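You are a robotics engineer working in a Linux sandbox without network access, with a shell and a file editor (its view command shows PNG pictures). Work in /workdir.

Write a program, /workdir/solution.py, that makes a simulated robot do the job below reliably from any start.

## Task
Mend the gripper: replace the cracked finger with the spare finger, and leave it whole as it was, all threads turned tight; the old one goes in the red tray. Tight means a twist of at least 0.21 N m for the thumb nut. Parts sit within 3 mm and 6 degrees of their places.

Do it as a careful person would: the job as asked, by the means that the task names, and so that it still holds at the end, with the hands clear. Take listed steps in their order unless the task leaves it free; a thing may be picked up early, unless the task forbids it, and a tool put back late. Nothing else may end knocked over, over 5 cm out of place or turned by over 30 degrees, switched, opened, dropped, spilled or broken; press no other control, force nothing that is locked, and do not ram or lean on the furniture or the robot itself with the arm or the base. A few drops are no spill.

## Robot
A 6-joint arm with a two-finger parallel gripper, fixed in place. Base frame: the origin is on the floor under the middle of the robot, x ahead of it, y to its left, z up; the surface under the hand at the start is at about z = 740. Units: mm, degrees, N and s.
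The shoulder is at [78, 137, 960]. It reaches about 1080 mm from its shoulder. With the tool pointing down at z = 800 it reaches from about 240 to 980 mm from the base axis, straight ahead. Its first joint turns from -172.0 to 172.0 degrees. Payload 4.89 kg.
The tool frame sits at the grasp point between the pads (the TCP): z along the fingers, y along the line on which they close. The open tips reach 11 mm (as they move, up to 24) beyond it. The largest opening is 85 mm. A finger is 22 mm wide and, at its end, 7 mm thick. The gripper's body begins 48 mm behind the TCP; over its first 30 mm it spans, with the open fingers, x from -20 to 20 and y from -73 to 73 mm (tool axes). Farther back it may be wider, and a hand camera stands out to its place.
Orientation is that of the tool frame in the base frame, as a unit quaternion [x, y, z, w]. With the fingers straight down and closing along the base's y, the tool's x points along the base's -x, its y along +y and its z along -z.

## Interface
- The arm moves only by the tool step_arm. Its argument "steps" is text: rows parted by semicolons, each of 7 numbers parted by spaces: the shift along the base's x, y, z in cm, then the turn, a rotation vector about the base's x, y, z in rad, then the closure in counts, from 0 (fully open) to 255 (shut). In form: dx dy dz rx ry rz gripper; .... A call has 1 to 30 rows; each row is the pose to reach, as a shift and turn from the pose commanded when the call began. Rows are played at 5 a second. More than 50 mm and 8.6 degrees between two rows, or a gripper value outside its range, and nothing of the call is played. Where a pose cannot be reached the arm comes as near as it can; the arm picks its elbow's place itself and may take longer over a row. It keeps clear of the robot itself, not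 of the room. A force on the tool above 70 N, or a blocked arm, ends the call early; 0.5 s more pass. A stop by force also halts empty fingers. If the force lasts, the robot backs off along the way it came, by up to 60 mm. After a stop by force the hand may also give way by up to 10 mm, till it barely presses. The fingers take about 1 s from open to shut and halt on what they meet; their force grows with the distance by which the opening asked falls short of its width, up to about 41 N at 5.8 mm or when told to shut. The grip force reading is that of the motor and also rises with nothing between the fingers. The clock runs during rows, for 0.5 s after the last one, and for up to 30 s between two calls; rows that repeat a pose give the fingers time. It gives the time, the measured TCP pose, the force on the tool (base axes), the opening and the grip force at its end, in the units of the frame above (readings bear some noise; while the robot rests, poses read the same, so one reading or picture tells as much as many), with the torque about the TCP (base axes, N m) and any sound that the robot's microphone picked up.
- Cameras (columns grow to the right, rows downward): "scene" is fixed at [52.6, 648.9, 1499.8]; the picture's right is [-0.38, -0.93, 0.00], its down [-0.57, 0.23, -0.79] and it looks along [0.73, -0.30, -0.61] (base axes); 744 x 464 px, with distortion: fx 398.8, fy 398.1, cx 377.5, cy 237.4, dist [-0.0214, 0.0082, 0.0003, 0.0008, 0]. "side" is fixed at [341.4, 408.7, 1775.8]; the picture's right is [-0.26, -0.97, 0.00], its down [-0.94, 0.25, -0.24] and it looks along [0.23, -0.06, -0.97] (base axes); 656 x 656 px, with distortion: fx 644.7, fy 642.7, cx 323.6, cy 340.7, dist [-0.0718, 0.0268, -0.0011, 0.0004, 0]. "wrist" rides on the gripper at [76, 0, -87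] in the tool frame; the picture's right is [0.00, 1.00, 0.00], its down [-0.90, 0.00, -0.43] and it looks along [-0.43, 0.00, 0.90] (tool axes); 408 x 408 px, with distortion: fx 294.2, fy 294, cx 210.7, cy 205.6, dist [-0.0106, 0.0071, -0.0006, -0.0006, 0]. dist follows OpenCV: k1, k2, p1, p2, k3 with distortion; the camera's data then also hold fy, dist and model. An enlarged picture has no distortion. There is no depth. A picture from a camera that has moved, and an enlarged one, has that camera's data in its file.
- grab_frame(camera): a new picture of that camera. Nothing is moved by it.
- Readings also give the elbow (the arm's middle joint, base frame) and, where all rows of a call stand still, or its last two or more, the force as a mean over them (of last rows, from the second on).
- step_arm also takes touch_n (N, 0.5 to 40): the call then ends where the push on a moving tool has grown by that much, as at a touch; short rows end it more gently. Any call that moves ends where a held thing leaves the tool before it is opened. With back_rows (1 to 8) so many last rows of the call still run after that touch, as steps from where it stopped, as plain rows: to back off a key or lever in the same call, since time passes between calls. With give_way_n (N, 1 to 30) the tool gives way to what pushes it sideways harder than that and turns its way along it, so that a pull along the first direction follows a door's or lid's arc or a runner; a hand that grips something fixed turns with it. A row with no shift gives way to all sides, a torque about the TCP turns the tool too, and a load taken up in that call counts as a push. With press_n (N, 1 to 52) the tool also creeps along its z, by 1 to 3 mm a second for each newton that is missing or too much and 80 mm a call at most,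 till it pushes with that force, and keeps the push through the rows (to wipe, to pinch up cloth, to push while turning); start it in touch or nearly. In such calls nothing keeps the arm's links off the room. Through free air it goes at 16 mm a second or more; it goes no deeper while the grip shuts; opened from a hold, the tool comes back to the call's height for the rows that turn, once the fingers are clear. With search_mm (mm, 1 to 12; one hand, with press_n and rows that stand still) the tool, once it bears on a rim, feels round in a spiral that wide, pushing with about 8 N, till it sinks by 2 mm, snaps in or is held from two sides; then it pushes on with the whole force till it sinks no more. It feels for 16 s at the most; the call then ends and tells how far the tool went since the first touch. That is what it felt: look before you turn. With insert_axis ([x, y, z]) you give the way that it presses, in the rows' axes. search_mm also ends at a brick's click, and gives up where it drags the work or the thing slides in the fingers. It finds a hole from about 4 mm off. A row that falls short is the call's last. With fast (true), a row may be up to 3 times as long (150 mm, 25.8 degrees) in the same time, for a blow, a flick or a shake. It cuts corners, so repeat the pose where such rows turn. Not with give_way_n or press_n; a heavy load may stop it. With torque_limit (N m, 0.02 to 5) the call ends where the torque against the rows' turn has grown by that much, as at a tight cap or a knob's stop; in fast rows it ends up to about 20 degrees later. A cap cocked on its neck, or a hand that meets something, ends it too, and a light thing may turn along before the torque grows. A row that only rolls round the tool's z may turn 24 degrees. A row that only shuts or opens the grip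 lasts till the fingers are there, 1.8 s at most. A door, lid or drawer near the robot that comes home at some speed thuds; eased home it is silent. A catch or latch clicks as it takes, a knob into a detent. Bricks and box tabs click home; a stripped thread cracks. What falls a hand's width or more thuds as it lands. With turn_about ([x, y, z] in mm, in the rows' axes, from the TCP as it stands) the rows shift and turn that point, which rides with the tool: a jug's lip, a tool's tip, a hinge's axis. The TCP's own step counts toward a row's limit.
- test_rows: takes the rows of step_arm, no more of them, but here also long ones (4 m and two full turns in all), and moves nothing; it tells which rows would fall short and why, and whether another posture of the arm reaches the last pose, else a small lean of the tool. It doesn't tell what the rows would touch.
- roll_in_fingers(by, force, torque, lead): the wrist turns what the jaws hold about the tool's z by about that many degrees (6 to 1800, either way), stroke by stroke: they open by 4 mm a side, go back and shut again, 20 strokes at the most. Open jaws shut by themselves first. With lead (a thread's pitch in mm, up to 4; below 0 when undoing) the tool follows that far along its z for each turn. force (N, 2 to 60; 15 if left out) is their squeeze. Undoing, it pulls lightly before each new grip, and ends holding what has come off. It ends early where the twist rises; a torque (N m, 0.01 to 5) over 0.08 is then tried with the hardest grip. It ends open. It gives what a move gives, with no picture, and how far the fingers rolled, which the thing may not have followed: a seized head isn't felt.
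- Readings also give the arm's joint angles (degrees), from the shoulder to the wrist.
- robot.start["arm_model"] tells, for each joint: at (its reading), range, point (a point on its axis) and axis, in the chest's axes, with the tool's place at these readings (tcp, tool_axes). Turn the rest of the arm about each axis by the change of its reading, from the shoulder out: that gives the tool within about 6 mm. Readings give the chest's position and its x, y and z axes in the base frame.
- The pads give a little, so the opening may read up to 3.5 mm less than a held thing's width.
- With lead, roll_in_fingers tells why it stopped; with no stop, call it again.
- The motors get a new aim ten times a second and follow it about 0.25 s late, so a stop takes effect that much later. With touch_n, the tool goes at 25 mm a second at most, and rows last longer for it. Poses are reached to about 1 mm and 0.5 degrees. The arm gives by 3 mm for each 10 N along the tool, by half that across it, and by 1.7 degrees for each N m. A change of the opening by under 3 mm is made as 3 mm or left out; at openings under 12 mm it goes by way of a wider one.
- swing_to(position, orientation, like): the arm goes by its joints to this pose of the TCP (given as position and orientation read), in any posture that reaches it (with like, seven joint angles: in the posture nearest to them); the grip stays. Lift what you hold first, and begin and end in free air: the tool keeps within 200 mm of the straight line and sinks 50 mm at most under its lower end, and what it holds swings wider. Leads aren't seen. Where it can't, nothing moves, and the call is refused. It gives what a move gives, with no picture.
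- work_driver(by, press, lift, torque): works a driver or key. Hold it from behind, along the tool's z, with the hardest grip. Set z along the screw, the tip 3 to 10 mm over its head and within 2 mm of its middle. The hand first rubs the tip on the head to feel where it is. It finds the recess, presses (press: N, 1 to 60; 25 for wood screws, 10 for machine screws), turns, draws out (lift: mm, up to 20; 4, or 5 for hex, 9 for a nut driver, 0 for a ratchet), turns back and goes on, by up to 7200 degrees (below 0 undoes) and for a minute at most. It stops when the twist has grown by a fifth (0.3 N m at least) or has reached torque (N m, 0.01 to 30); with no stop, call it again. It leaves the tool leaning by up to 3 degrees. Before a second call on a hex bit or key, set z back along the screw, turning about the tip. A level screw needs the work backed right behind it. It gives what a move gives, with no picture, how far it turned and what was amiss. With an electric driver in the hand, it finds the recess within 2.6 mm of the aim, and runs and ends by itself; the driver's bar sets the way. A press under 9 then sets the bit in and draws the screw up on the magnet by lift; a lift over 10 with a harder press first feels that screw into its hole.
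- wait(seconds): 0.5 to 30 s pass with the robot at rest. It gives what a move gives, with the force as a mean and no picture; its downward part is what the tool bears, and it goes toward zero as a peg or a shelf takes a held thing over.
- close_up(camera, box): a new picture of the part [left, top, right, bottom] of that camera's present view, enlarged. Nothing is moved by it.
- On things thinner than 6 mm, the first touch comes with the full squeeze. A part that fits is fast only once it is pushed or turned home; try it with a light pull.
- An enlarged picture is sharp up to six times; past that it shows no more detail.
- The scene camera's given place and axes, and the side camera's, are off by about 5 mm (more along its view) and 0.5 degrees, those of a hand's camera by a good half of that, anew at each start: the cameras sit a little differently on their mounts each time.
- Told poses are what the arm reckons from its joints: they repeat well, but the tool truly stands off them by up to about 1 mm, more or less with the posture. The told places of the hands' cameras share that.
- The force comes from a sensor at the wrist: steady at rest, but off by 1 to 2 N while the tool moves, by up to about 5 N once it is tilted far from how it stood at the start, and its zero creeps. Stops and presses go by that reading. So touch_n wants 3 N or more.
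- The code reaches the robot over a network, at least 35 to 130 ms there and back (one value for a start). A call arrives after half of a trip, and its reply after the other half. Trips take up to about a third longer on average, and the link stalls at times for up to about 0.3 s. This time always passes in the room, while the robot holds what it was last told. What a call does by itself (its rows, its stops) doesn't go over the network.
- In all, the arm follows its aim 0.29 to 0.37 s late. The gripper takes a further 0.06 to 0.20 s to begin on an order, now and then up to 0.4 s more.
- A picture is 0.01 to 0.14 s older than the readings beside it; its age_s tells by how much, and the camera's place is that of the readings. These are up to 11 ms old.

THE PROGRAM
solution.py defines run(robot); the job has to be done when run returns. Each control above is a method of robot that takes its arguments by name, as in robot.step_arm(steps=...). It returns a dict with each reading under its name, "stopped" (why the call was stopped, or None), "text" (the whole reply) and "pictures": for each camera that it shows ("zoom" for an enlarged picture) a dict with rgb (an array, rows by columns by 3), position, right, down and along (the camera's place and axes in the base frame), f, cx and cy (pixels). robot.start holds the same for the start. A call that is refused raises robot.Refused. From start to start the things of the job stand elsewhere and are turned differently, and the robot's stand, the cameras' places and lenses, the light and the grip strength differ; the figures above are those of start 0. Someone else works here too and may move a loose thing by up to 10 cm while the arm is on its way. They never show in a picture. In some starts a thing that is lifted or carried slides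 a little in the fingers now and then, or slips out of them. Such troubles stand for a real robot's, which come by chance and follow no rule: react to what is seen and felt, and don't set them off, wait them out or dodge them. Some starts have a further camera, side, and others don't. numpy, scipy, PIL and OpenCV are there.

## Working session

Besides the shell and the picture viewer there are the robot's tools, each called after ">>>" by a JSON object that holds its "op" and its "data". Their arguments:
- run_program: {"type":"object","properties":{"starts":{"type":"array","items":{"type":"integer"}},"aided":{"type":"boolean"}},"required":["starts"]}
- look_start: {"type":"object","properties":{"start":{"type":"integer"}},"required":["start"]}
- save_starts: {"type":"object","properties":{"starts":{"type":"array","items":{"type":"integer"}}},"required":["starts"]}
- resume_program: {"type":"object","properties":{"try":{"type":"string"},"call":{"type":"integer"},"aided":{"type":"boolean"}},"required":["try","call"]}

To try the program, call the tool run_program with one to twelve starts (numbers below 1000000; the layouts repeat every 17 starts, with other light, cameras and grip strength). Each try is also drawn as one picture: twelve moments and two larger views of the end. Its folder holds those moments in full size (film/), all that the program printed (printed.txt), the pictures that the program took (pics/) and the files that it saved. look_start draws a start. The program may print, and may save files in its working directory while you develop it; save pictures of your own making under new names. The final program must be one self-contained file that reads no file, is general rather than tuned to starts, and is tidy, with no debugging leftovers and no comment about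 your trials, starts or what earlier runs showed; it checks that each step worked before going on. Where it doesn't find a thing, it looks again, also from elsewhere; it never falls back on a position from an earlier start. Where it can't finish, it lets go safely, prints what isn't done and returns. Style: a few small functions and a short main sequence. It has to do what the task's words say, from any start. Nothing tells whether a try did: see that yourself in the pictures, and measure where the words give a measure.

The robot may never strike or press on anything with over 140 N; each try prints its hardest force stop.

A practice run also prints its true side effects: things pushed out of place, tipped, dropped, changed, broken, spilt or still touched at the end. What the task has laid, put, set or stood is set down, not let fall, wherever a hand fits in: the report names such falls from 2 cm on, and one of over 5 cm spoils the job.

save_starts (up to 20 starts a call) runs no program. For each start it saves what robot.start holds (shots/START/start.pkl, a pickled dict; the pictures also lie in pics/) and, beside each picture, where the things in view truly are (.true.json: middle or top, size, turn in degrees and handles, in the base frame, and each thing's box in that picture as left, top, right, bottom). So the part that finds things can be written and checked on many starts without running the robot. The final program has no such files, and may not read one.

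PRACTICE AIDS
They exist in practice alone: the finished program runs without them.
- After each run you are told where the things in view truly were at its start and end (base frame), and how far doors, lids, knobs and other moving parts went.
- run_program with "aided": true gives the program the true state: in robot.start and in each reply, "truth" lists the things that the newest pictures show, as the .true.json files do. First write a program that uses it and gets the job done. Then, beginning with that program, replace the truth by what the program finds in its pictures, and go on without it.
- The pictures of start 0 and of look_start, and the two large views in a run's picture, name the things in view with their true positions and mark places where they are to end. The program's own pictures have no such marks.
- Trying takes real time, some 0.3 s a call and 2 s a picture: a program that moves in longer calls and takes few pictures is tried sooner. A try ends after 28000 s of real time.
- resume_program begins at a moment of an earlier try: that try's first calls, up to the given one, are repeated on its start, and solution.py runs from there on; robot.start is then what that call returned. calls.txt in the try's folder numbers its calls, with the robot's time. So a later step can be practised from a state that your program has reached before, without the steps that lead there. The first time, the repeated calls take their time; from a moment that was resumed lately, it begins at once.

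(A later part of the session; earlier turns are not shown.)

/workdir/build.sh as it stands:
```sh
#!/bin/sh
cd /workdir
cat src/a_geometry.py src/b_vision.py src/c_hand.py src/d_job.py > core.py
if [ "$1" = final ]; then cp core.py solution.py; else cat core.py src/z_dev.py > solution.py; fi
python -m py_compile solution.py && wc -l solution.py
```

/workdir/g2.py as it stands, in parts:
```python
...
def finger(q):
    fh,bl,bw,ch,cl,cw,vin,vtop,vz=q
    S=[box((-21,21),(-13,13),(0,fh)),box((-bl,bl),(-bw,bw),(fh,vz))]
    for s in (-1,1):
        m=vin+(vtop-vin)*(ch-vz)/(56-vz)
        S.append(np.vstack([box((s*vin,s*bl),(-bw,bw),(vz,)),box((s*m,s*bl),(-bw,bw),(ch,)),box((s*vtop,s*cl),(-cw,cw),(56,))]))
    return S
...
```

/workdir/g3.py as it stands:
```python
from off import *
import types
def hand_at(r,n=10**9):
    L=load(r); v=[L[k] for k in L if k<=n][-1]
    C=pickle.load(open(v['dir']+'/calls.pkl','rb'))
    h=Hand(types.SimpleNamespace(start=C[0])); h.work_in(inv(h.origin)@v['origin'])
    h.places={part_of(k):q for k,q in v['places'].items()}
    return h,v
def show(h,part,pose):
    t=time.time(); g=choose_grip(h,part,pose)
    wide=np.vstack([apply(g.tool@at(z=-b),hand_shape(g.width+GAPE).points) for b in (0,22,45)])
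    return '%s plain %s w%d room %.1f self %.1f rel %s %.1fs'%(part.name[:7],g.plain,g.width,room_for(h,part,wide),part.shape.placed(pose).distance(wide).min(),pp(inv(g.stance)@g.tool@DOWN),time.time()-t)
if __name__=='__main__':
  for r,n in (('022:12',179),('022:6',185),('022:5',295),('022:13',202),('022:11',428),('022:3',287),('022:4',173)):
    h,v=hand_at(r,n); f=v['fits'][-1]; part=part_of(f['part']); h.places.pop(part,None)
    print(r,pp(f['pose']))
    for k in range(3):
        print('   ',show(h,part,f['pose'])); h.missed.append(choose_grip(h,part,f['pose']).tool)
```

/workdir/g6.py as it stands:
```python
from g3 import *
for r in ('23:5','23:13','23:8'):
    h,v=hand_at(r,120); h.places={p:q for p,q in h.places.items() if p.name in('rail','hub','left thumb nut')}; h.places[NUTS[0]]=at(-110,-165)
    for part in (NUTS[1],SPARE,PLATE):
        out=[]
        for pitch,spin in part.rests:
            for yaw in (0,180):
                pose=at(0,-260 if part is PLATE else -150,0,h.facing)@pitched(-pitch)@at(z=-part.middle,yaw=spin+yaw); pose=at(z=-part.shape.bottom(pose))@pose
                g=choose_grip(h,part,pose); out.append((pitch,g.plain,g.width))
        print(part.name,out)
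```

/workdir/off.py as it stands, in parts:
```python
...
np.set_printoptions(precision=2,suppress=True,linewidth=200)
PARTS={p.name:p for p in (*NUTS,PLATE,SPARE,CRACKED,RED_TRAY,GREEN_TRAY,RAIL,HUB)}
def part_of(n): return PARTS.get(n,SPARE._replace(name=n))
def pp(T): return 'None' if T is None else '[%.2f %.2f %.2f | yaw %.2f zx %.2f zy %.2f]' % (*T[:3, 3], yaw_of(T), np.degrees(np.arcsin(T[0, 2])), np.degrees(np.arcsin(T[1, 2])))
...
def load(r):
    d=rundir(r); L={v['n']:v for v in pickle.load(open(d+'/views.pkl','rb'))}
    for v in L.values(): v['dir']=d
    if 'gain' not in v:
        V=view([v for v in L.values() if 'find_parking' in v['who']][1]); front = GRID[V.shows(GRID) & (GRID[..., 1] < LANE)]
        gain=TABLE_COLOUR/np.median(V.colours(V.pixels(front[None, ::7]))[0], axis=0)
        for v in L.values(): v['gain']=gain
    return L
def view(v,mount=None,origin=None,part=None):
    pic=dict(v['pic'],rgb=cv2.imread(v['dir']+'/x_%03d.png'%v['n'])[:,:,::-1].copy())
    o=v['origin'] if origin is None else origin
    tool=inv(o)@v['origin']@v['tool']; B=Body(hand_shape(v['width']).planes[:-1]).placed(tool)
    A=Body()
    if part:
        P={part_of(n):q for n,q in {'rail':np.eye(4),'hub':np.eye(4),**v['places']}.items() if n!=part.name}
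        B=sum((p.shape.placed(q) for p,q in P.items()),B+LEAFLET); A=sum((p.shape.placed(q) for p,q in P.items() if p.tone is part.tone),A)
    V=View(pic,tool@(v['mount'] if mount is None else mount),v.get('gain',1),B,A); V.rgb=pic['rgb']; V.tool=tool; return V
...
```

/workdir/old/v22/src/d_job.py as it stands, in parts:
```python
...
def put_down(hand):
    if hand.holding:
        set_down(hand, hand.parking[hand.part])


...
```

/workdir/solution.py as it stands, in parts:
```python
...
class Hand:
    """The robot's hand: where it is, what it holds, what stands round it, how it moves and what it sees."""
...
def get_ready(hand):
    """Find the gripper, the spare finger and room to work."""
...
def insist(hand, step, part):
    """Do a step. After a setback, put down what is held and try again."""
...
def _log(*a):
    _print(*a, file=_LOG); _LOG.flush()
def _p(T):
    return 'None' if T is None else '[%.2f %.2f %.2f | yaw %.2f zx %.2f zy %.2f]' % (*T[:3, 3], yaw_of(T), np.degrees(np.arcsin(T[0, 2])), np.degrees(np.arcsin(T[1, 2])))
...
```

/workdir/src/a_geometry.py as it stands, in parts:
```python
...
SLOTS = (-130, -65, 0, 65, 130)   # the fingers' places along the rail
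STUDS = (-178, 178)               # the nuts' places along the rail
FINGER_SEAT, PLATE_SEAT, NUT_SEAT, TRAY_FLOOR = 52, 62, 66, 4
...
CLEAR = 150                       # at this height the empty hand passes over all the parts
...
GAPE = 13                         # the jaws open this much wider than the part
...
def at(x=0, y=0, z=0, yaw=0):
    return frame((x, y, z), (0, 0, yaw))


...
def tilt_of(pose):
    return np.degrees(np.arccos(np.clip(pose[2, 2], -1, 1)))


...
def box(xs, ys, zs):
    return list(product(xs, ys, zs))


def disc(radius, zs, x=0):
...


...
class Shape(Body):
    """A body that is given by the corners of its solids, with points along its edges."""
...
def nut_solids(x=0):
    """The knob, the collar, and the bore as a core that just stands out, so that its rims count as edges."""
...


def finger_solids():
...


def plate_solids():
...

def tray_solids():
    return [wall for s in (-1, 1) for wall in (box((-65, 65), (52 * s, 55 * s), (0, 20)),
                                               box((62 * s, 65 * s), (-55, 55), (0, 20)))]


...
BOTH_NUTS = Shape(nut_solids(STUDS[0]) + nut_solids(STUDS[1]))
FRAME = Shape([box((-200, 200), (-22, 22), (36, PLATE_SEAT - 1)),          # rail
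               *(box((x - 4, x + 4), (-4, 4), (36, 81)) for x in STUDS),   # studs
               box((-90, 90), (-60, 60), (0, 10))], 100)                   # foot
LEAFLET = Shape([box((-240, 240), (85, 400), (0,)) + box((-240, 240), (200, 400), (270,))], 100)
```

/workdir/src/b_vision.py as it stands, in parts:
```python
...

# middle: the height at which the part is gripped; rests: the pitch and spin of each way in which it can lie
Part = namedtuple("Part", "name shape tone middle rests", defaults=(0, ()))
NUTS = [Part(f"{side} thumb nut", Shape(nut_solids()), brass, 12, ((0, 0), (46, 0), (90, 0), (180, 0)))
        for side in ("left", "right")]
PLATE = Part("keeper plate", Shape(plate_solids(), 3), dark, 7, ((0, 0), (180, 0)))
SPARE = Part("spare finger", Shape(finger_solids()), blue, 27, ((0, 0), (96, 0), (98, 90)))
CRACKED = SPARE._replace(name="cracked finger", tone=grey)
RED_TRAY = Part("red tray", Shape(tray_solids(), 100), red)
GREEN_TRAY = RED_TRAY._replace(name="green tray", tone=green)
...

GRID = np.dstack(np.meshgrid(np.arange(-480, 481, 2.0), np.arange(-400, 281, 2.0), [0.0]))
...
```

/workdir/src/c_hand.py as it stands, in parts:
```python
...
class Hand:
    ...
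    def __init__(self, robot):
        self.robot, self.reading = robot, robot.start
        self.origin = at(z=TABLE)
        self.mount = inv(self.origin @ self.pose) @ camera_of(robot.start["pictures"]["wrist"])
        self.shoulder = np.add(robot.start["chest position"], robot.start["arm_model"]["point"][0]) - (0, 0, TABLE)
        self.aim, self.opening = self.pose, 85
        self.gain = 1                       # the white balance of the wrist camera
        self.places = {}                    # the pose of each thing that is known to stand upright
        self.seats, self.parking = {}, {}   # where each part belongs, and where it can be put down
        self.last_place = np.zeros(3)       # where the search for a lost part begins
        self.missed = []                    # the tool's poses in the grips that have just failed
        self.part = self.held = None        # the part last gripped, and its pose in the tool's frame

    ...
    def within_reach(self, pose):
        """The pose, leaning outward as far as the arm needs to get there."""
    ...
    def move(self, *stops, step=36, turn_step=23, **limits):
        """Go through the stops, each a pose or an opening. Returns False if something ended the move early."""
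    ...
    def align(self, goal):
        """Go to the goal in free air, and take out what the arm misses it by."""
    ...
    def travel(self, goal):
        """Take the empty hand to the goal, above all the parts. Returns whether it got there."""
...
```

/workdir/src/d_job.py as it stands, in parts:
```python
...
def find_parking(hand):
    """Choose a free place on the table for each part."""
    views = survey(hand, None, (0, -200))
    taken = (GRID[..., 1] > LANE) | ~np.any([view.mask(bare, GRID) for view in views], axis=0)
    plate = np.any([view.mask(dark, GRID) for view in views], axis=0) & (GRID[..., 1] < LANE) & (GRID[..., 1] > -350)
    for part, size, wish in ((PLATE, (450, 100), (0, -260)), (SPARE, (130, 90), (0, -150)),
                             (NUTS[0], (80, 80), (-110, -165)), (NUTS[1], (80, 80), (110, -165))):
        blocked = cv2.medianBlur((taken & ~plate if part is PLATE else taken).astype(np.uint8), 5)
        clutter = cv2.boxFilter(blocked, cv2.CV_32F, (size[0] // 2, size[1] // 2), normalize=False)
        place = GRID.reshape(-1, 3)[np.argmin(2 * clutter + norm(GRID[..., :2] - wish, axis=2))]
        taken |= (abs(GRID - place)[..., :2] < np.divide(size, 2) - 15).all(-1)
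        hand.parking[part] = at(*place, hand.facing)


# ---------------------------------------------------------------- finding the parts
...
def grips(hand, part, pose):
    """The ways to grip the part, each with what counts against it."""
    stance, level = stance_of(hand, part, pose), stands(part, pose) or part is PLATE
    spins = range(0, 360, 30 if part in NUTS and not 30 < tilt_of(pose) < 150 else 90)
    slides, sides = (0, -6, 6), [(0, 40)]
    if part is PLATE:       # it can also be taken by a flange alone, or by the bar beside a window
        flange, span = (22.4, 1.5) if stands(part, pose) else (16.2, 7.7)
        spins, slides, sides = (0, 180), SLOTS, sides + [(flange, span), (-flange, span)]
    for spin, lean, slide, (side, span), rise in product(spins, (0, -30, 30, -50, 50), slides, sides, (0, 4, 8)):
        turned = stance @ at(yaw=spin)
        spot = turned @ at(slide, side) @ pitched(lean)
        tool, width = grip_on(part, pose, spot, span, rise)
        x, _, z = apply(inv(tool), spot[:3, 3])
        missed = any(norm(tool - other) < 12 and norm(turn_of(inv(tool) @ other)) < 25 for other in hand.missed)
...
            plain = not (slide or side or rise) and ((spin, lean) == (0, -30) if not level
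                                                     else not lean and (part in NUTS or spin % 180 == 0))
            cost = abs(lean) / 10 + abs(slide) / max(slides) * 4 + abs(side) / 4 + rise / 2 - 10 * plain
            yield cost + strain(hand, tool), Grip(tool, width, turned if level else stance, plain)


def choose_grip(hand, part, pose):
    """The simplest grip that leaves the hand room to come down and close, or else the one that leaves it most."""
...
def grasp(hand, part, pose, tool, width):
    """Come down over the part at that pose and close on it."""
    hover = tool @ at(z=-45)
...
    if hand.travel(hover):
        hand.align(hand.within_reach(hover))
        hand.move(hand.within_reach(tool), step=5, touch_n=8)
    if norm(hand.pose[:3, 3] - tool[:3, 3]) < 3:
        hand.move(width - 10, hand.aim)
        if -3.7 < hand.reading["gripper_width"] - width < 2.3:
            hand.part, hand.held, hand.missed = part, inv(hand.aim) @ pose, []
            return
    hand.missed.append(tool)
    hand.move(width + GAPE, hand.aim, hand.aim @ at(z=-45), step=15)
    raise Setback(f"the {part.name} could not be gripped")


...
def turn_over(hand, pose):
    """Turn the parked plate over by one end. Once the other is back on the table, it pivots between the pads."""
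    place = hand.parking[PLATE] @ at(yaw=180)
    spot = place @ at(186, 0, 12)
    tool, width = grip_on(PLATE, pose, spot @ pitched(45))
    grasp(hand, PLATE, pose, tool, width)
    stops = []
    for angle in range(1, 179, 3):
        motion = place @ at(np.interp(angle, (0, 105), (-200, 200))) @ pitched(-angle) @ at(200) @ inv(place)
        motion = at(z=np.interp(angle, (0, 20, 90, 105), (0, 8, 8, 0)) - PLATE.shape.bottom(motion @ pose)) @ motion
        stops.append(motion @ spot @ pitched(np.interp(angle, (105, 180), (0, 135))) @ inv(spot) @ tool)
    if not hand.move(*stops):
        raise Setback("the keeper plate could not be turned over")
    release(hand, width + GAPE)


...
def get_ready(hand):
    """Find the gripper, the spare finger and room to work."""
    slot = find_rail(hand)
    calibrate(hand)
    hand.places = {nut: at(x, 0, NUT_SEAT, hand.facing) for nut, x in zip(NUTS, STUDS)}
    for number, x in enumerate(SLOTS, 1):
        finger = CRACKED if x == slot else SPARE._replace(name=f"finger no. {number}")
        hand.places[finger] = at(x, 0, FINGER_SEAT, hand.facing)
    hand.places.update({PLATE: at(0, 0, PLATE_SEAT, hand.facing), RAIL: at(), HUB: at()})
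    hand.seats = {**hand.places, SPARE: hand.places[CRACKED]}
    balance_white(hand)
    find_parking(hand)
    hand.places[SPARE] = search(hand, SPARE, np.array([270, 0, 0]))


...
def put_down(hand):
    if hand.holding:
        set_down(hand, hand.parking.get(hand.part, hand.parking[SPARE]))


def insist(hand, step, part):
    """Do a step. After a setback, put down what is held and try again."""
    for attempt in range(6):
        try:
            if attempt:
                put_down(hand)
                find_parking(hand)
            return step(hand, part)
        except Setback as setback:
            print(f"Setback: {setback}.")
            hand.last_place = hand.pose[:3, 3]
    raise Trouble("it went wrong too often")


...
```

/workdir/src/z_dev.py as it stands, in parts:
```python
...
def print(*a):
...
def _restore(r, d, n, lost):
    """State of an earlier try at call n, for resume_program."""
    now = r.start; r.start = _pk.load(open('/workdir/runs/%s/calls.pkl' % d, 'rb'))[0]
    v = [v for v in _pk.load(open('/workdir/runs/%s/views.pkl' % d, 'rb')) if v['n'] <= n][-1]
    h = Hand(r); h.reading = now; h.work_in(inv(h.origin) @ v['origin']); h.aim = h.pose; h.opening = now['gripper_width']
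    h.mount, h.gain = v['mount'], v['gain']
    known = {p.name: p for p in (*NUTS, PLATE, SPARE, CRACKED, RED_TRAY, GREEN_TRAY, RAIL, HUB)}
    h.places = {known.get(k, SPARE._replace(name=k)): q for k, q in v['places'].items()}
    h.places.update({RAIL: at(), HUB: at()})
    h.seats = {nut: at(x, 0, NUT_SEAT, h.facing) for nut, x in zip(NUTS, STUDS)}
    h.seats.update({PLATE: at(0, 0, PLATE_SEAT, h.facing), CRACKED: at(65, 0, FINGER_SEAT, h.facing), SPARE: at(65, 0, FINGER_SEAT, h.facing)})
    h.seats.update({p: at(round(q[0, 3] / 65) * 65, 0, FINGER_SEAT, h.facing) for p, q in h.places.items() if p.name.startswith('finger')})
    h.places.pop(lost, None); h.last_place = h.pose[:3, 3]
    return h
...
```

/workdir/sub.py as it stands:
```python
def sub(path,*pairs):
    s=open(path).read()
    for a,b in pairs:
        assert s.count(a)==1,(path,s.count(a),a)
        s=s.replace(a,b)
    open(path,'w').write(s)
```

```bash
cd /workdir && cat > ed5.py <<'E'
from sub import sub
sub('src/a_geometry.py',
('''FRAME = Shape([box((-200, 200), (-22, 22), (36, PLATE_SEAT - 1)),          # rail
               *(box((x - 4, x + 4), (-4, 4), (36, 81)) for x in STUDS),   # studs
               box((-90, 90), (-60, 60), (0, 10))], 100)                   # foot
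''',''),
('''def tray_solids():''','''def rail_solids():
    return [box((-200, 200), (-22, 22), (36, PLATE_SEAT - 1)), *(box((x - 4, x + 4), (-4, 4), (36, 81)) for x in STUDS)]


def tray_solids():'''))
sub('src/b_vision.py',
('''# middle: the height at which the part is gripped; rests: the pitch and spin of each way in which it can lie
Part = namedtuple("Part", "name shape tone middle rests", defaults=(0, ()))
NUTS = [Part(f"{side} thumb nut", Shape(nut_solids()), brass, 12, ((0, 0), (46, 0), (90, 0), (180, 0)))
        for side in ("left", "right")]
PLATE = Part("keeper plate", Shape(plate_solids(), 3), dark, 7, ((0, 0), (180, 0)))
SPARE = Part("spare finger", Shape(finger_solids()), blue, 27, ((0, 0), (96, 0), (98, 90)))
''','''# middle: the height at which the part is gripped; slides: how far beside that it can be gripped, too;
# rests: the pitch and spin of each way in which it can lie
Part = namedtuple("Part", "name shape tone middle slides rests", defaults=(None, 0, (), ()))
NUTS = [Part(f"{side} thumb nut", Shape(nut_solids()), brass, 12, (-6, 0, 6), ((0, 0), (46, 0), (90, 0), (180, 0)))
        for side in ("left", "right")]
PLATE = Part("keeper plate", Shape(plate_solids(), 3), dark, 7, SLOTS, ((0, 0), (180, 0)))
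SPARE = Part("spare finger", Shape(finger_solids()), blue, 27, (-12, 0, 12), ((0, 0), (96, 0), (98, 90)))
'''),
('''RAIL, HUB = Part("rail", FRAME, grey), Part("hub", Shape([disc(50, (0, 36))], 100), brass)
''','''STAND = [Part("rail", Shape(rail_solids(), 100), grey), Part("hub", Shape([disc(50, (0, 36))], 100), brass),
         Part("foot", Shape([box((-90, 90), (-60, 60), (0, 10))], 100))]
'''))
sub('src/c_hand.py',
('''        self.missed = []     ''','''        self.attempt = 0                    # how often the present step has gone wrong
        self.missed = []     '''))
sub('src/d_job.py',
('''    hand.places.update({PLATE: at(0, 0, PLATE_SEAT, hand.facing), RAIL: at(), HUB: at()})
    hand.seats = {**hand.places, SPARE: hand.places[CRACKED]}
''','''    hand.places[PLATE] = at(0, 0, PLATE_SEAT, hand.facing)
    hand.seats = {**hand.places, SPARE: hand.places[CRACKED]}
    hand.places.update(dict.fromkeys(STAND, at()))
'''),
('''    slides, sides = (0, -6, 6), [(0, 40)]
''','''    leans, sides, rises = (0, -30, 30, -50, 50), [(0, 40)], (0, 4, 8, 13)
'''),
('''        spins, slides, sides = (0, 180), SLOTS, sides + [(flange, span), (-flange, span)]
    for spin, lean, slide, (side, span), rise in product(spins, (0, -30, 30, -50, 50), slides, sides, (0, 4, 8)):
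''','''        spins, sides, rises = (0, 180), sides + [(flange, span), (-flange, span)], (0, 4)
    for spin, lean, slide, (side, span), rise in product(spins, leans, part.slides, sides, rises):
'''),
('''        if abs(x) < 9 and z < 25 and not missed and width < 50:     # taken lengthwise, a finger would catch on a pad
''','''        catches = width > 50 and not slide      # a pad would get between the horns of a finger
        if abs(x) < 9 and z < 25 and not (missed or catches):
'''),
('abs(slide) / max(slides) * 4','abs(slide) / max(part.slides) * 4'),
('''    hand.move(width + GAPE)
    if hand.travel(hover):
        hand.align(hand.within_reach(hover))
        hand.move(hand.within_reach(tool), step=5, touch_n=8)
''','''    high = hand.within_reach(at(z=max(CLEAR - hover[2, 3], 0)) @ hover)
    hand.move(width + GAPE)
    if hand.travel(high):
        hand.align(high)
        hand.move(hand.within_reach(hover), hand.within_reach(tool), step=6, touch_n=8)
'''),
('''    place = hand.parking[PLATE] @ at(yaw=180)
''','''    place = hand.parking[PLATE] @ at(yaw=180 * hand.attempt)       # the arm may reach only one of the ends
'''),
('''    for attempt in range(6):
        try:
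            if attempt:
''','''    for hand.attempt in range(7):
        try:
            if hand.attempt:
'''))
sub('src/z_dev.py',("GREEN_TRAY, RAIL, HUB)}","GREEN_TRAY, *STAND)}"),("h.places.update({RAIL: at(), HUB: at()})","h.places.update(dict.fromkeys(STAND, at()))"))
sub('off.py',("GREEN_TRAY,RAIL,HUB)","GREEN_TRAY,*STAND)"),("'hub':np.eye(4),","'hub':np.eye(4),'foot':np.eye(4),"))
sub('g3.py',("    return h,v","    h.places.update(dict.fromkeys(STAND,at()))\n    return h,v"))
E
python ed5.py && ./build.sh && python g6.py | sort -u && cat > g7.py <<'E'
from g3 import *
def case(r,n,part,pose):
    h,v=hand_at(r,n); h.places.pop(part,None); print(r,pp(pose))
    for k in range(3):
        print('   ',show(h,part,pose)); h.missed.append(choose_grip(h,part,pose).tool)
case('26:6',385,CRACKED,at(65,-41,10,178)); case('26:10',279,CRACKED,at(65,-45,10,184)); case('26:11',278,CRACKED,at(78,-32,10,177))
L=load('26:0'); n=[n for n,v in L.items() for f in v.get('fits',[]) if f['part']=='spare finger' and f['pose'] is not None and tilt_of(f['pose'])>60][0]
case('26:0',n,SPARE,L[n]['fits'][-1]['pose'])
for r,n in (('022:5',295),('022:4',173)):
    v=load(r)[n]; case(r,n,part_of(v['fits'][-1]['part']),v['fits'][-1]['pose'])
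E
python g7.py
```

```text
1219 solution.py
keeper plate [(0, True, 48), (0, True, 48), (180, True, 48), (180, True, 48)]
right thumb nut [(0, True, 30), (0, True, 30), (46, True, 30), (46, True, 30), (90, True, 30), (90, True, 30), (180, True, 30), (180, True, 30)]
spare finger [(0, True, 14), (0, True, 14), (96, True, 14), (96, True, 14), (98, True, 34), (98, True, 34)]
26:6 [65.00 -41.00 10.00 | yaw 178.00 zx 0.00 zy 0.00]
    cracked plain False w34 room 3.7 self 6.5 rel [12.00 0.00 15.00 | yaw -0.00 zx 0.00 zy 0.00] 0.5s
    cracked plain False w34 room 3.7 self 6.5 rel [-12.00 0.00 15.00 | yaw -0.00 zx 0.00 zy 0.00] 0.4s
    cracked plain False w34 room 4.2 self 6.5 rel [17.50 -0.00 17.53 | yaw -0.00 zx 30.00 zy -0.00] 1.2s
26:10 [65.00 -45.00 10.00 | yaw -176.00 zx 0.00 zy 0.00]
    cracked plain False w34 room 7.5 self 6.5 rel [-12.00 0.00 11.00 | yaw 0.00 zx 0.00 zy 0.00] 0.2s
    cracked plain False w34 room 3.7 self 6.5 rel [0.00 0.00 24.00 | yaw 0.00 zx 0.00 zy 0.00] 0.4s
    cracked plain False w34 room 7.3 self 4.2 rel [-17.50 0.00 9.53 | yaw -0.00 zx -30.00 zy 0.00] 0.5s
26:11 [78.00 -32.00 10.00 | yaw 177.00 zx 0.00 zy 0.00]
    cracked plain False w34 room 5.3 self 6.5 rel [-12.00 -0.00 11.00 | yaw -0.00 zx 0.00 zy 0.00] 0.2s
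    cracked plain False w34 room 5.9 self 4.2 rel [-17.50 -0.00 9.53 | yaw -0.00 zx -30.00 zy 0.00] 0.5s
    cracked plain False w34 room 6.9 self 6.5 rel [-12.00 -0.00 24.00 | yaw -0.00 zx 0.00 zy 0.00] 0.9s
26:0 [112.23 -46.86 14.17 | yaw 104.09 zx 73.91 zy 13.95]
    spare f plain False w58 room 7.5 self 6.2 rel [0.00 17.50 14.66 | yaw -90.00 zx 0.00 zy 30.00] 0.4s
    spare f plain False w58 room 1.3 self 9.4 rel [0.00 12.00 24.74 | yaw -90.00 zx 0.00 zy 0.00] 1.3s
    spare f plain False w58 room -1.9 self 6.7 rel [0.00 12.00 11.74 | yaw -90.00 zx 0.00 zy 0.00] 1.2s
022:5 [46.29 -139.38 13.62 | yaw 154.21 zx 25.50 zy 63.15]
    cracked plain False w58 room 11.4 self 6.7 rel [-0.00 12.00 11.66 | yaw -90.00 zx 0.00 zy 0.00] 0.1s
    cracked plain False w58 room 7.0 self 6.7 rel [0.00 -12.00 11.66 | yaw -90.00 zx 0.00 zy 0.00] 0.1s
    cracked plain False w58 room 7.0 self 6.7 rel [0.00 -12.00 11.66 | yaw 90.00 zx 0.00 zy 0.00] 0.2s
022:4 [109.58 -35.59 18.37 | yaw 2.02 zx -0.05 zy -0.05]
    right t plain False w30 room -2.2 self 6.8 rel [-5.75 9.96 22.64 | yaw 120.00 zx -14.48 zy 25.66] 2.2s
    right t plain False w30 room -2.2 self 6.8 rel [-5.75 9.96 22.64 | yaw -60.00 zx -14.48 zy 25.66] 2.1s
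    right t plain False w30 room -1.3 self 6.8 rel [0.00 6.00 24.26 | yaw -90.00 zx 0.00 zy 0.00] 2.1s
```

```bash
cd /workdir && cat > x_drop2.py <<'E'

# ---- development only: repeated staged drops near the rail
_move = Hand.move; _ARMED = []; _RNG = []; _SEED = 3
def _drop_move(s, *stops, **k):
    if _sys._getframe(1).f_code.co_name == 'carry' and _ARMED:
        _ARMED.clear(); rng = _RNG[0]
        near = [i for i, p in enumerate(stops) if _ZONE[0] < p[1, 3] < _ZONE[1]]
        n = rng.choice(near)
        _log('## DROP', s.part.name, _p(stops[n] @ s.held))
        opening = s.opening
        _move(s, *stops[:n + 1], s.reading['gripper_width'] + 8, *stops[n + 1:n + 3], **k)
        _move(s, opening)
        return False
    return _move(s, *stops, **k)
Hand.move = _drop_move
_ZONE = (-75, -5)
_PLAN = [CRACKED] * 3 + [SPARE] * 2
def _run(robot):
    hand = Hand(robot); get_ready(hand); done = 0
    _RNG.append(np.random.default_rng([_SEED, int(abs(hand.origin[:2, 3]).sum() * 1000)]))
    globals()['print'] = lambda *a: _log('!!', *a)
    try:
        for nut in NUTS: insist(hand, take_off, nut)
        if _PLAN[0] is not PLATE: insist(hand, take_off, PLATE)
        for k, part in enumerate(_PLAN):
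            if part is SPARE and _PLAN[k - 1] is CRACKED:
                insist(hand, discard, CRACKED); insist(hand, put_on, SPARE)
            elif k: insist(hand, refit if part is PLATE else put_on, part)
            _ARMED.append(1); insist(hand, take_off, part); done += 1
    except Trouble as t: _print('stopped:', t)
    _print('recovered', done, 'of', len(_PLAN))
E
./build.sh && python smoke.py 2>&1 | tail -1 && cat x_drop2.py >> solution.py && python -m py_compile solution.py
```

```text
1219 solution.py
calls 226 sim 0.0 real 32
```

>>> {"op": "run_program", "data": {"starts": [0,6,11,13,5,8], "aided": true}}

```text
start 0: the program ran to its end; ended at 411 s after 125 calls; force stops 0; side effects: finger cracked is still touched; picture: runs/027_start0/film.png
truly, at the start (base frame, mm): blue finger middle [640.0, 480.0, 820.0], turned -90.0 degrees; blue finger middle [640.0, 415.0, 820.0], turned -90.0 degrees; blue finger middle [640.0, 350.0, 820.0], turned -90.0 degrees; spare finger middle [589.0, 42.0, 772.0], turned -125.0 degrees; blue finger middle [640.0, 220.0, 820.0], turned -90.0 degrees; keeper plate middle [640.0, 350.0, 809.0], turned -90.0 degrees; thumb nut middle [640.0, 528.0, 815.0], turned -90.0 degrees; thumb nut middle [640.0, 172.0, 815.0], turned -90.0 degrees; cracked finger middle [640.0, 285.0, 820.0], turned -90.0 degrees; red tray top [636.0, 627.0, 744.0], turned -152.0 degrees; green tray middle [589.0, 42.0, 750.0], turned -125.0 degrees
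truly, at the end (base frame, mm): blue finger middle [640.0, 480.0, 820.0], turned -90.0 degrees; blue finger middle [640.0, 415.0, 820.0], turned -90.0 degrees; blue finger middle [640.0, 350.0, 820.0], turned -90.0 degrees; spare finger middle [589.0, 42.0, 772.0], turned -125.0 degrees; blue finger middle [640.0, 220.0, 820.0], turned -90.0 degrees; keeper plate middle [380.0, 350.0, 747.0], turned -90.0 degrees; thumb nut middle [473.0, 460.0, 749.0], turned -68.0 degrees; thumb nut middle [474.0, 241.0, 749.0], turned 67.0 degrees; cracked finger middle [640.0, 285.0, 820.0], turned -90.0 degrees; red tray top [636.0, 627.0, 744.0], turned -152.0 degrees; leaflet middle [831.0, 328.0, 873.0], turned -90.0 degrees; green tray middle [589.0, 42.0, 750.0], turned -125.0 degrees; red tray middle [636.0, 627.0, 750.0], turned -152.0 degrees
^^^
KeyError: Part(name='cracked finger', shape=<<run_path>.Shape object at 0x7faea3d38cb0>, tone=<function grey at 0x7faea3d97420>, middle=27, slides=(-12, 0, 12), rests=((0, 0), (96, 0), (98, 90)))

start 6: the program ran to its end; ended at 406 s after 124 calls; force stops 0; side effects: finger cracked is still touched; picture: runs/027_start6/film.png
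truly, at the start (base frame, mm): blue finger middle [640.0, 530.0, 820.0], turned -90.0 degrees; blue finger middle [640.0, 465.0, 820.0], turned -90.0 degrees; blue finger middle [640.0, 400.0, 820.0], turned -90.0 degrees; spare finger middle [539.0, 232.0, 772.0], turned -111.0 degrees; blue finger middle [640.0, 270.0, 820.0], turned -90.0 degrees; keeper plate middle [640.0, 400.0, 809.0], turned -90.0 degrees; thumb nut middle [640.0, 578.0, 815.0], turned -90.0 degrees; thumb nut middle [640.0, 222.0, 815.0], turned -90.0 degrees; cracked finger middle [640.0, 335.0, 820.0], turned -90.0 degrees; red tray top [663.0, 656.0, 744.0], turned 75.0 degrees
truly, at the end (base frame, mm): blue finger middle [640.0, 530.0, 820.0], turned -90.0 degrees; blue finger middle [640.0, 465.0, 820.0], turned -90.0 degrees; blue finger middle [640.0, 400.0, 820.0], turned -90.0 degrees; spare finger middle [539.0, 232.0, 772.0], turned -111.0 degrees; blue finger middle [640.0, 270.0, 820.0], turned -90.0 degrees; keeper plate middle [379.0, 399.0, 747.0], turned -90.0 degrees; thumb nut middle [474.0, 509.0, 749.0], turned -69.0 degrees; thumb nut middle [455.0, 311.0, 749.0], turned -69.0 degrees; cracked finger middle [640.0, 335.0, 820.0], turned -90.0 degrees; red tray top [663.0, 656.0, 744.0], turned 75.0 degrees; green tray middle [539.0, 232.0, 750.0], turned -111.0 degrees; leaflet middle [879.0, 425.0, 873.0], turned -94.0 degrees; red tray middle [663.0, 656.0, 750.0], turned 75.0 degrees
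^^^
KeyError: Part(name='cracked finger', shape=<<run_path>.Shape object at 0x7f6f2ce30cb0>, tone=<function grey at 0x7f6f2ce83420>, middle=27, slides=(-12, 0, 12), rests=((0, 0), (96, 0), (98, 90)))

start 11: the program ran to its end; ended at 475 s after 157 calls; force stops 0; side effects: finger cracked is still touched; picture: runs/027_start11/film.png
truly, at the start (base frame, mm): blue finger middle [640.0, 380.0, 820.0], turned -90.0 degrees; blue finger middle [640.0, 315.0, 820.0], turned -90.0 degrees; blue finger middle [640.0, 250.0, 820.0], turned -90.0 degrees; spare finger middle [770.0, -58.0, 772.0], turned -61.0 degrees; blue finger middle [640.0, 120.0, 820.0], turned -90.0 degrees; keeper plate middle [640.0, 250.0, 809.0], turned -90.0 degrees; thumb nut middle [640.0, 428.0, 815.0], turned -90.0 degrees; thumb nut middle [640.0, 72.0, 815.0], turned -90.0 degrees; cracked finger middle [640.0, 185.0, 820.0], turned -90.0 degrees; red tray top [602.0, 467.0, 744.0], turned 67.0 degrees; leaflet middle [858.0, 322.0, 873.0], turned -91.0 degrees; green tray middle [770.0, -58.0, 750.0], turned -61.0 degrees; red tray middle [602.0, 467.0, 750.0], turned 67.0 degrees
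truly, at the end (base frame, mm): blue finger middle [640.0, 380.0, 820.0], turned -90.0 degrees; blue finger middle [640.0, 315.0, 820.0], turned -90.0 degrees; blue finger middle [640.0, 250.0, 820.0], turned -90.0 degrees; spare finger middle [770.0, -58.0, 772.0], turned -61.0 degrees; blue finger middle [640.0, 120.0, 820.0], turned -90.0 degrees; keeper plate middle [380.0, 251.0, 747.0], turned -90.0 degrees; thumb nut middle [474.0, 407.0, 749.0], turned -66.0 degrees; thumb nut middle [474.0, 140.0, 749.0], turned -67.0 degrees; cracked finger middle [640.0, 185.0, 820.0], turned -90.0 degrees; red tray top [602.0, 467.0, 744.0], turned 67.0 degrees; leaflet middle [858.0, 322.0, 873.0], turned -91.0 degrees; green tray middle [770.0, -58.0, 750.0], turned -61.0 degrees; red tray middle [602.0, 467.0, 750.0], turned 67.0 degrees
^^^
KeyError: Part(name='cracked finger', shape=<<run_path>.Shape object at 0x7f67f9434cb0>, tone=<function grey at 0x7f67f949b420>, middle=27, slides=(-12, 0, 12), rests=((0, 0), (96, 0), (98, 90)))

start 13: the program ran to its end; ended at 405 s after 122 calls; force stops 0; side effects: finger cracked is still touched; picture: runs/027_start13/film.png
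truly, at the start (base frame, mm): blue finger middle [380.0, -640.0, 820.0], turned 180.0 degrees; blue finger middle [315.0, -640.0, 820.0], turned 180.0 degrees; blue finger middle [250.0, -640.0, 820.0], turned 180.0 degrees; spare finger middle [48.0, -515.0, 772.0], turned -149.0 degrees; blue finger middle [120.0, -640.0, 820.0], turned 180.0 degrees; keeper plate middle [250.0, -640.0, 809.0], turned 180.0 degrees; thumb nut middle [428.0, -640.0, 815.0], turned -180.0 degrees; thumb nut middle [72.0, -640.0, 815.0], turned -180.0 degrees; cracked finger middle [185.0, -640.0, 820.0], turned 180.0 degrees; red tray top [464.0, -625.0, 744.0], turned 144.0 degrees
truly, at the end (base frame, mm): blue finger middle [380.0, -640.0, 820.0], turned 180.0 degrees; blue finger middle [315.0, -640.0, 820.0], turned 180.0 degrees; blue finger middle [250.0, -640.0, 820.0], turned 180.0 degrees; spare finger middle [48.0, -515.0, 772.0], turned -149.0 degrees; blue finger middle [120.0, -640.0, 820.0], turned 180.0 degrees; keeper plate middle [249.0, -380.0, 747.0], turned 180.0 degrees; thumb nut middle [360.0, -474.0, 749.0], turned -158.0 degrees; thumb nut middle [156.0, -468.0, 749.0], turned -158.0 degrees; cracked finger middle [185.0, -640.0, 820.0], turned -180.0 degrees; red tray top [464.0, -625.0, 744.0], turned 144.0 degrees; green tray middle [48.0, -515.0, 750.0], turned -149.0 degrees; leaflet middle [225.0, -916.0, 873.0], turned -170.0 degrees; red tray middle [464.0, -625.0, 750.0], turned 144.0 degrees
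^^^
KeyError: Part(name='cracked finger', shape=<<run_path>.Shape object at 0x7f370aa34cb0>, tone=<function grey at 0x7f370aa9b420>, middle=27, slides=(-12, 0, 12), rests=((0, 0), (96, 0), (98, 90)))

start 5: the program ran to its end; ended at 392 s after 124 calls; force stops 0; side effects: finger cracked is still touched; picture: runs/027_start5/film.png
truly, at the start (base frame, mm): blue finger middle [740.0, 530.0, 820.0], turned -90.0 degrees; blue finger middle [740.0, 465.0, 820.0], turned -90.0 degrees; blue finger middle [740.0, 400.0, 820.0], turned -90.0 degrees; spare finger middle [666.0, 113.0, 772.0], turned -85.0 degrees; blue finger middle [740.0, 270.0, 820.0], turned -90.0 degrees; keeper plate middle [740.0, 400.0, 809.0], turned -90.0 degrees; thumb nut middle [740.0, 578.0, 815.0], turned -90.0 degrees; thumb nut middle [740.0, 222.0, 815.0], turned -90.0 degrees; cracked finger middle [740.0, 335.0, 820.0], turned -90.0 degrees; red tray top [765.0, 635.0, 744.0], turned 156.0 degrees; green tray middle [666.0, 113.0, 750.0], turned -85.0 degrees
truly, at the end (base frame, mm): blue finger middle [740.0, 530.0, 820.0], turned -90.0 degrees; blue finger middle [740.0, 465.0, 820.0], turned -90.0 degrees; blue finger middle [740.0, 400.0, 820.0], turned -90.0 degrees; spare finger middle [666.0, 113.0, 772.0], turned -85.0 degrees; blue finger middle [740.0, 270.0, 820.0], turned -90.0 degrees; keeper plate middle [481.0, 400.0, 747.0], turned -90.0 degrees; thumb nut middle [574.0, 510.0, 749.0], turned -68.0 degrees; thumb nut middle [574.0, 289.0, 749.0], turned -69.0 degrees; cracked finger middle [740.0, 335.0, 820.0], turned -90.0 degrees; red tray top [765.0, 635.0, 744.0], turned 156.0 degrees; green tray middle [666.0, 113.0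, 750.0], turned -85.0 degrees; leaflet middle [1004.0, 413.0, 873.0], turned -81.0 degrees; red tray middle [765.0, 635.0, 750.0], turned 156.0 degrees
^^^
KeyError: Part(name='cracked finger', shape=<<run_path>.Shape object at 0x7f3944834cb0>, tone=<function grey at 0x7f3944893420>, middle=27, slides=(-12, 0, 12), rests=((0, 0), (96, 0), (98, 90)))

start 8: the program ran to its end; ended at 398 s after 124 calls; force stops 0; side effects: finger cracked is still touched; picture: runs/027_start8/film.png
truly, at the start (base frame, mm): blue finger middle [792.0, -466.0, 820.0], turned -135.0 degrees; blue finger middle [746.0, -512.0, 820.0], turned -135.0 degrees; blue finger middle [700.0, -558.0, 820.0], turned -135.0 degrees; spare finger middle [529.0, -766.0, 772.0], turned -109.0 degrees; blue finger middle [608.0, -650.0, 820.0], turned -135.0 degrees; keeper plate middle [700.0, -558.0, 809.0], turned -135.0 degrees; thumb nut middle [826.0, -432.0, 815.0], turned -135.0 degrees; thumb nut middle [574.0, -684.0, 815.0], turned -135.0 degrees; cracked finger middle [654.0, -604.0, 820.0], turned -135.0 degrees; red tray top [847.0, -406.0, 744.0], turned 63.0 degrees
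truly, at the end (base frame, mm): blue finger middle [792.0, -466.0, 820.0], turned -135.0 degrees; blue finger middle [746.0, -512.0, 820.0], turned -135.0 degrees; blue finger middle [700.0, -558.0, 820.0], turned -135.0 degrees; spare finger middle [529.0, -766.0, 772.0], turned -109.0 degrees; blue finger middle [608.0, -650.0, 820.0], turned -135.0 degrees; keeper plate middle [516.0, -374.0, 747.0], turned -135.0 degrees; thumb nut middle [661.0, -363.0, 749.0], turned -114.0 degrees; thumb nut middle [505.0, -519.0, 749.0], turned -114.0 degrees; cracked finger middle [654.0, -604.0, 820.0], turned -135.0 degrees; red tray top [847.0, -406.0, 744.0], turned 63.0 degrees; green tray middle [529.0, -766.0, 750.0], turned -109.0 degrees; leaflet middle [871.0, -719.0, 873.0], turned -141.0 degrees; red tray middle [847.0, -406.0, 750.0], turned 63.0 degrees
^^^
KeyError: Part(name='cracked finger', shape=<<run_path>.Shape object at 0x7f5a09034cb0>, tone=<function grey at 0x7f5a0909b420>, middle=27, slides=(-12, 0, 12), rests=((0, 0), (96, 0), (98, 90)))
```

```bash
cd /workdir && cat > ed6.py <<'E'
from sub import sub
sub('src/d_job.py',
('''        hand.parking[part] = at(*place, hand.facing)
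''','''        hand.parking[part] = at(*place, hand.facing)
    hand.parking.update({finger: hand.parking[SPARE] for finger in hand.seats if finger.shape is SPARE.shape})
'''),
('hand.parking.get(hand.part, hand.parking[SPARE])','hand.parking[hand.part]'))
E
python ed6.py && ./build.sh && cat x_drop2.py >> solution.py && timeout 500 python smoke.py 2>&1 | tail -4 | cut -c1-300
```

```text
1220 solution.py
688
>> search ['spare finger', ''] real 3;>> take_off ['left thumb nut'] real 4;>> take_off ['right thumb nut'] real 6;>> take_off ['keeper plate'] real 8;>> take_off ['cracked finger'] real 9;>> take_off ['cracked finger'] real 11;>> search ['cracked finger', ''] real 11;>> put_on ['cracked finger'] re
recovered 3 of 5
```

```bash
cd /workdir && ls && cat build.sh && cat x_drop2.py && wc -l src/*.py
```

```text
__pycache__
ana0.py
ana1.py
ana2.py
ana3.py
build.sh
core.py
e1.py
e10.py
e11.py
e12.py
e13.py
e14.py
e15.py
e16.py
e17.py
e2.py
e3.py
e4.py
e5.py
e6.py
e7.py
e8.py
e9.py
ed1.py
ed2.py
ed3.py
ed4.py
ed5.py
ed6.py
g1.py
g2.py
g3.py
g4.py
g5.py
g6.py
g7.py
geo0.py
gl.sh
lg.sh
lib0.py
m1.py
m2.py
m3.py
m4.py
m5.py
m6.py
mk.py
mont.py
off.py
old
p1.py
p2.py
pics
refit.py
rs.sh
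runs
shots
smoke.py
sol_drop.py
solution.py
src
start0
sub.py
t1.py
t2.py
t3.py
t4.py
t5.py
tl.sh
triples.pkl
v
vis.py
x_drop.py
x_drop2.py
x_tight.py
#!/bin/sh
cd /workdir
cat src/a_geometry.py src/b_vision.py src/c_hand.py src/d_job.py > core.py
if [ "$1" = final ]; then cp core.py solution.py; else cat core.py src/z_dev.py > solution.py; fi
python -m py_compile solution.py && wc -l solution.py

# ---- development only: repeated staged drops near the rail
_move = Hand.move; _ARMED = []; _RNG = []; _SEED = 3
def _drop_move(s, *stops, **k):
    if _sys._getframe(1).f_code.co_name == 'carry' and _ARMED:
        _ARMED.clear(); rng = _RNG[0]
        near = [i for i, p in enumerate(stops) if _ZONE[0] < p[1, 3] < _ZONE[1]]
        n = rng.choice(near)
        _log('## DROP', s.part.name, _p(stops[n] @ s.held))
        opening = s.opening
        _move(s, *stops[:n + 1], s.reading['gripper_width'] + 8, *stops[n + 1:n + 3], **k)
        _move(s, opening)
        return False
    return _move(s, *stops, **k)
Hand.move = _drop_move
_ZONE = (-75, -5)
_PLAN = [CRACKED] * 3 + [SPARE] * 2
def _run(robot):
    hand = Hand(robot); get_ready(hand); done = 0
    _RNG.append(np.random.default_rng([_SEED, int(abs(hand.origin[:2, 3]).sum() * 1000)]))
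    globals()['print'] = lambda *a: _log('!!', *a)
    try:
        for nut in NUTS: insist(hand, take_off, nut)
        if _PLAN[0] is not PLATE: insist(hand, take_off, PLATE)
        for k, part in enumerate(_PLAN):
            if part is SPARE and _PLAN[k - 1] is CRACKED:
                insist(hand, discard, CRACKED); insist(hand, put_on, SPARE)
            elif k: insist(hand, refit if part is PLATE else put_on, part)
            _ARMED.append(1); insist(hand, take_off, part); done += 1
    except Trouble as t: _print('stopped:', t)
    _print('recovered', done, 'of', len(_PLAN))
  202 src/a_geometry.py
  233 src/b_vision.py
  176 src/c_hand.py
  512 src/d_job.py
   97 src/z_dev.py
 1220 total
```

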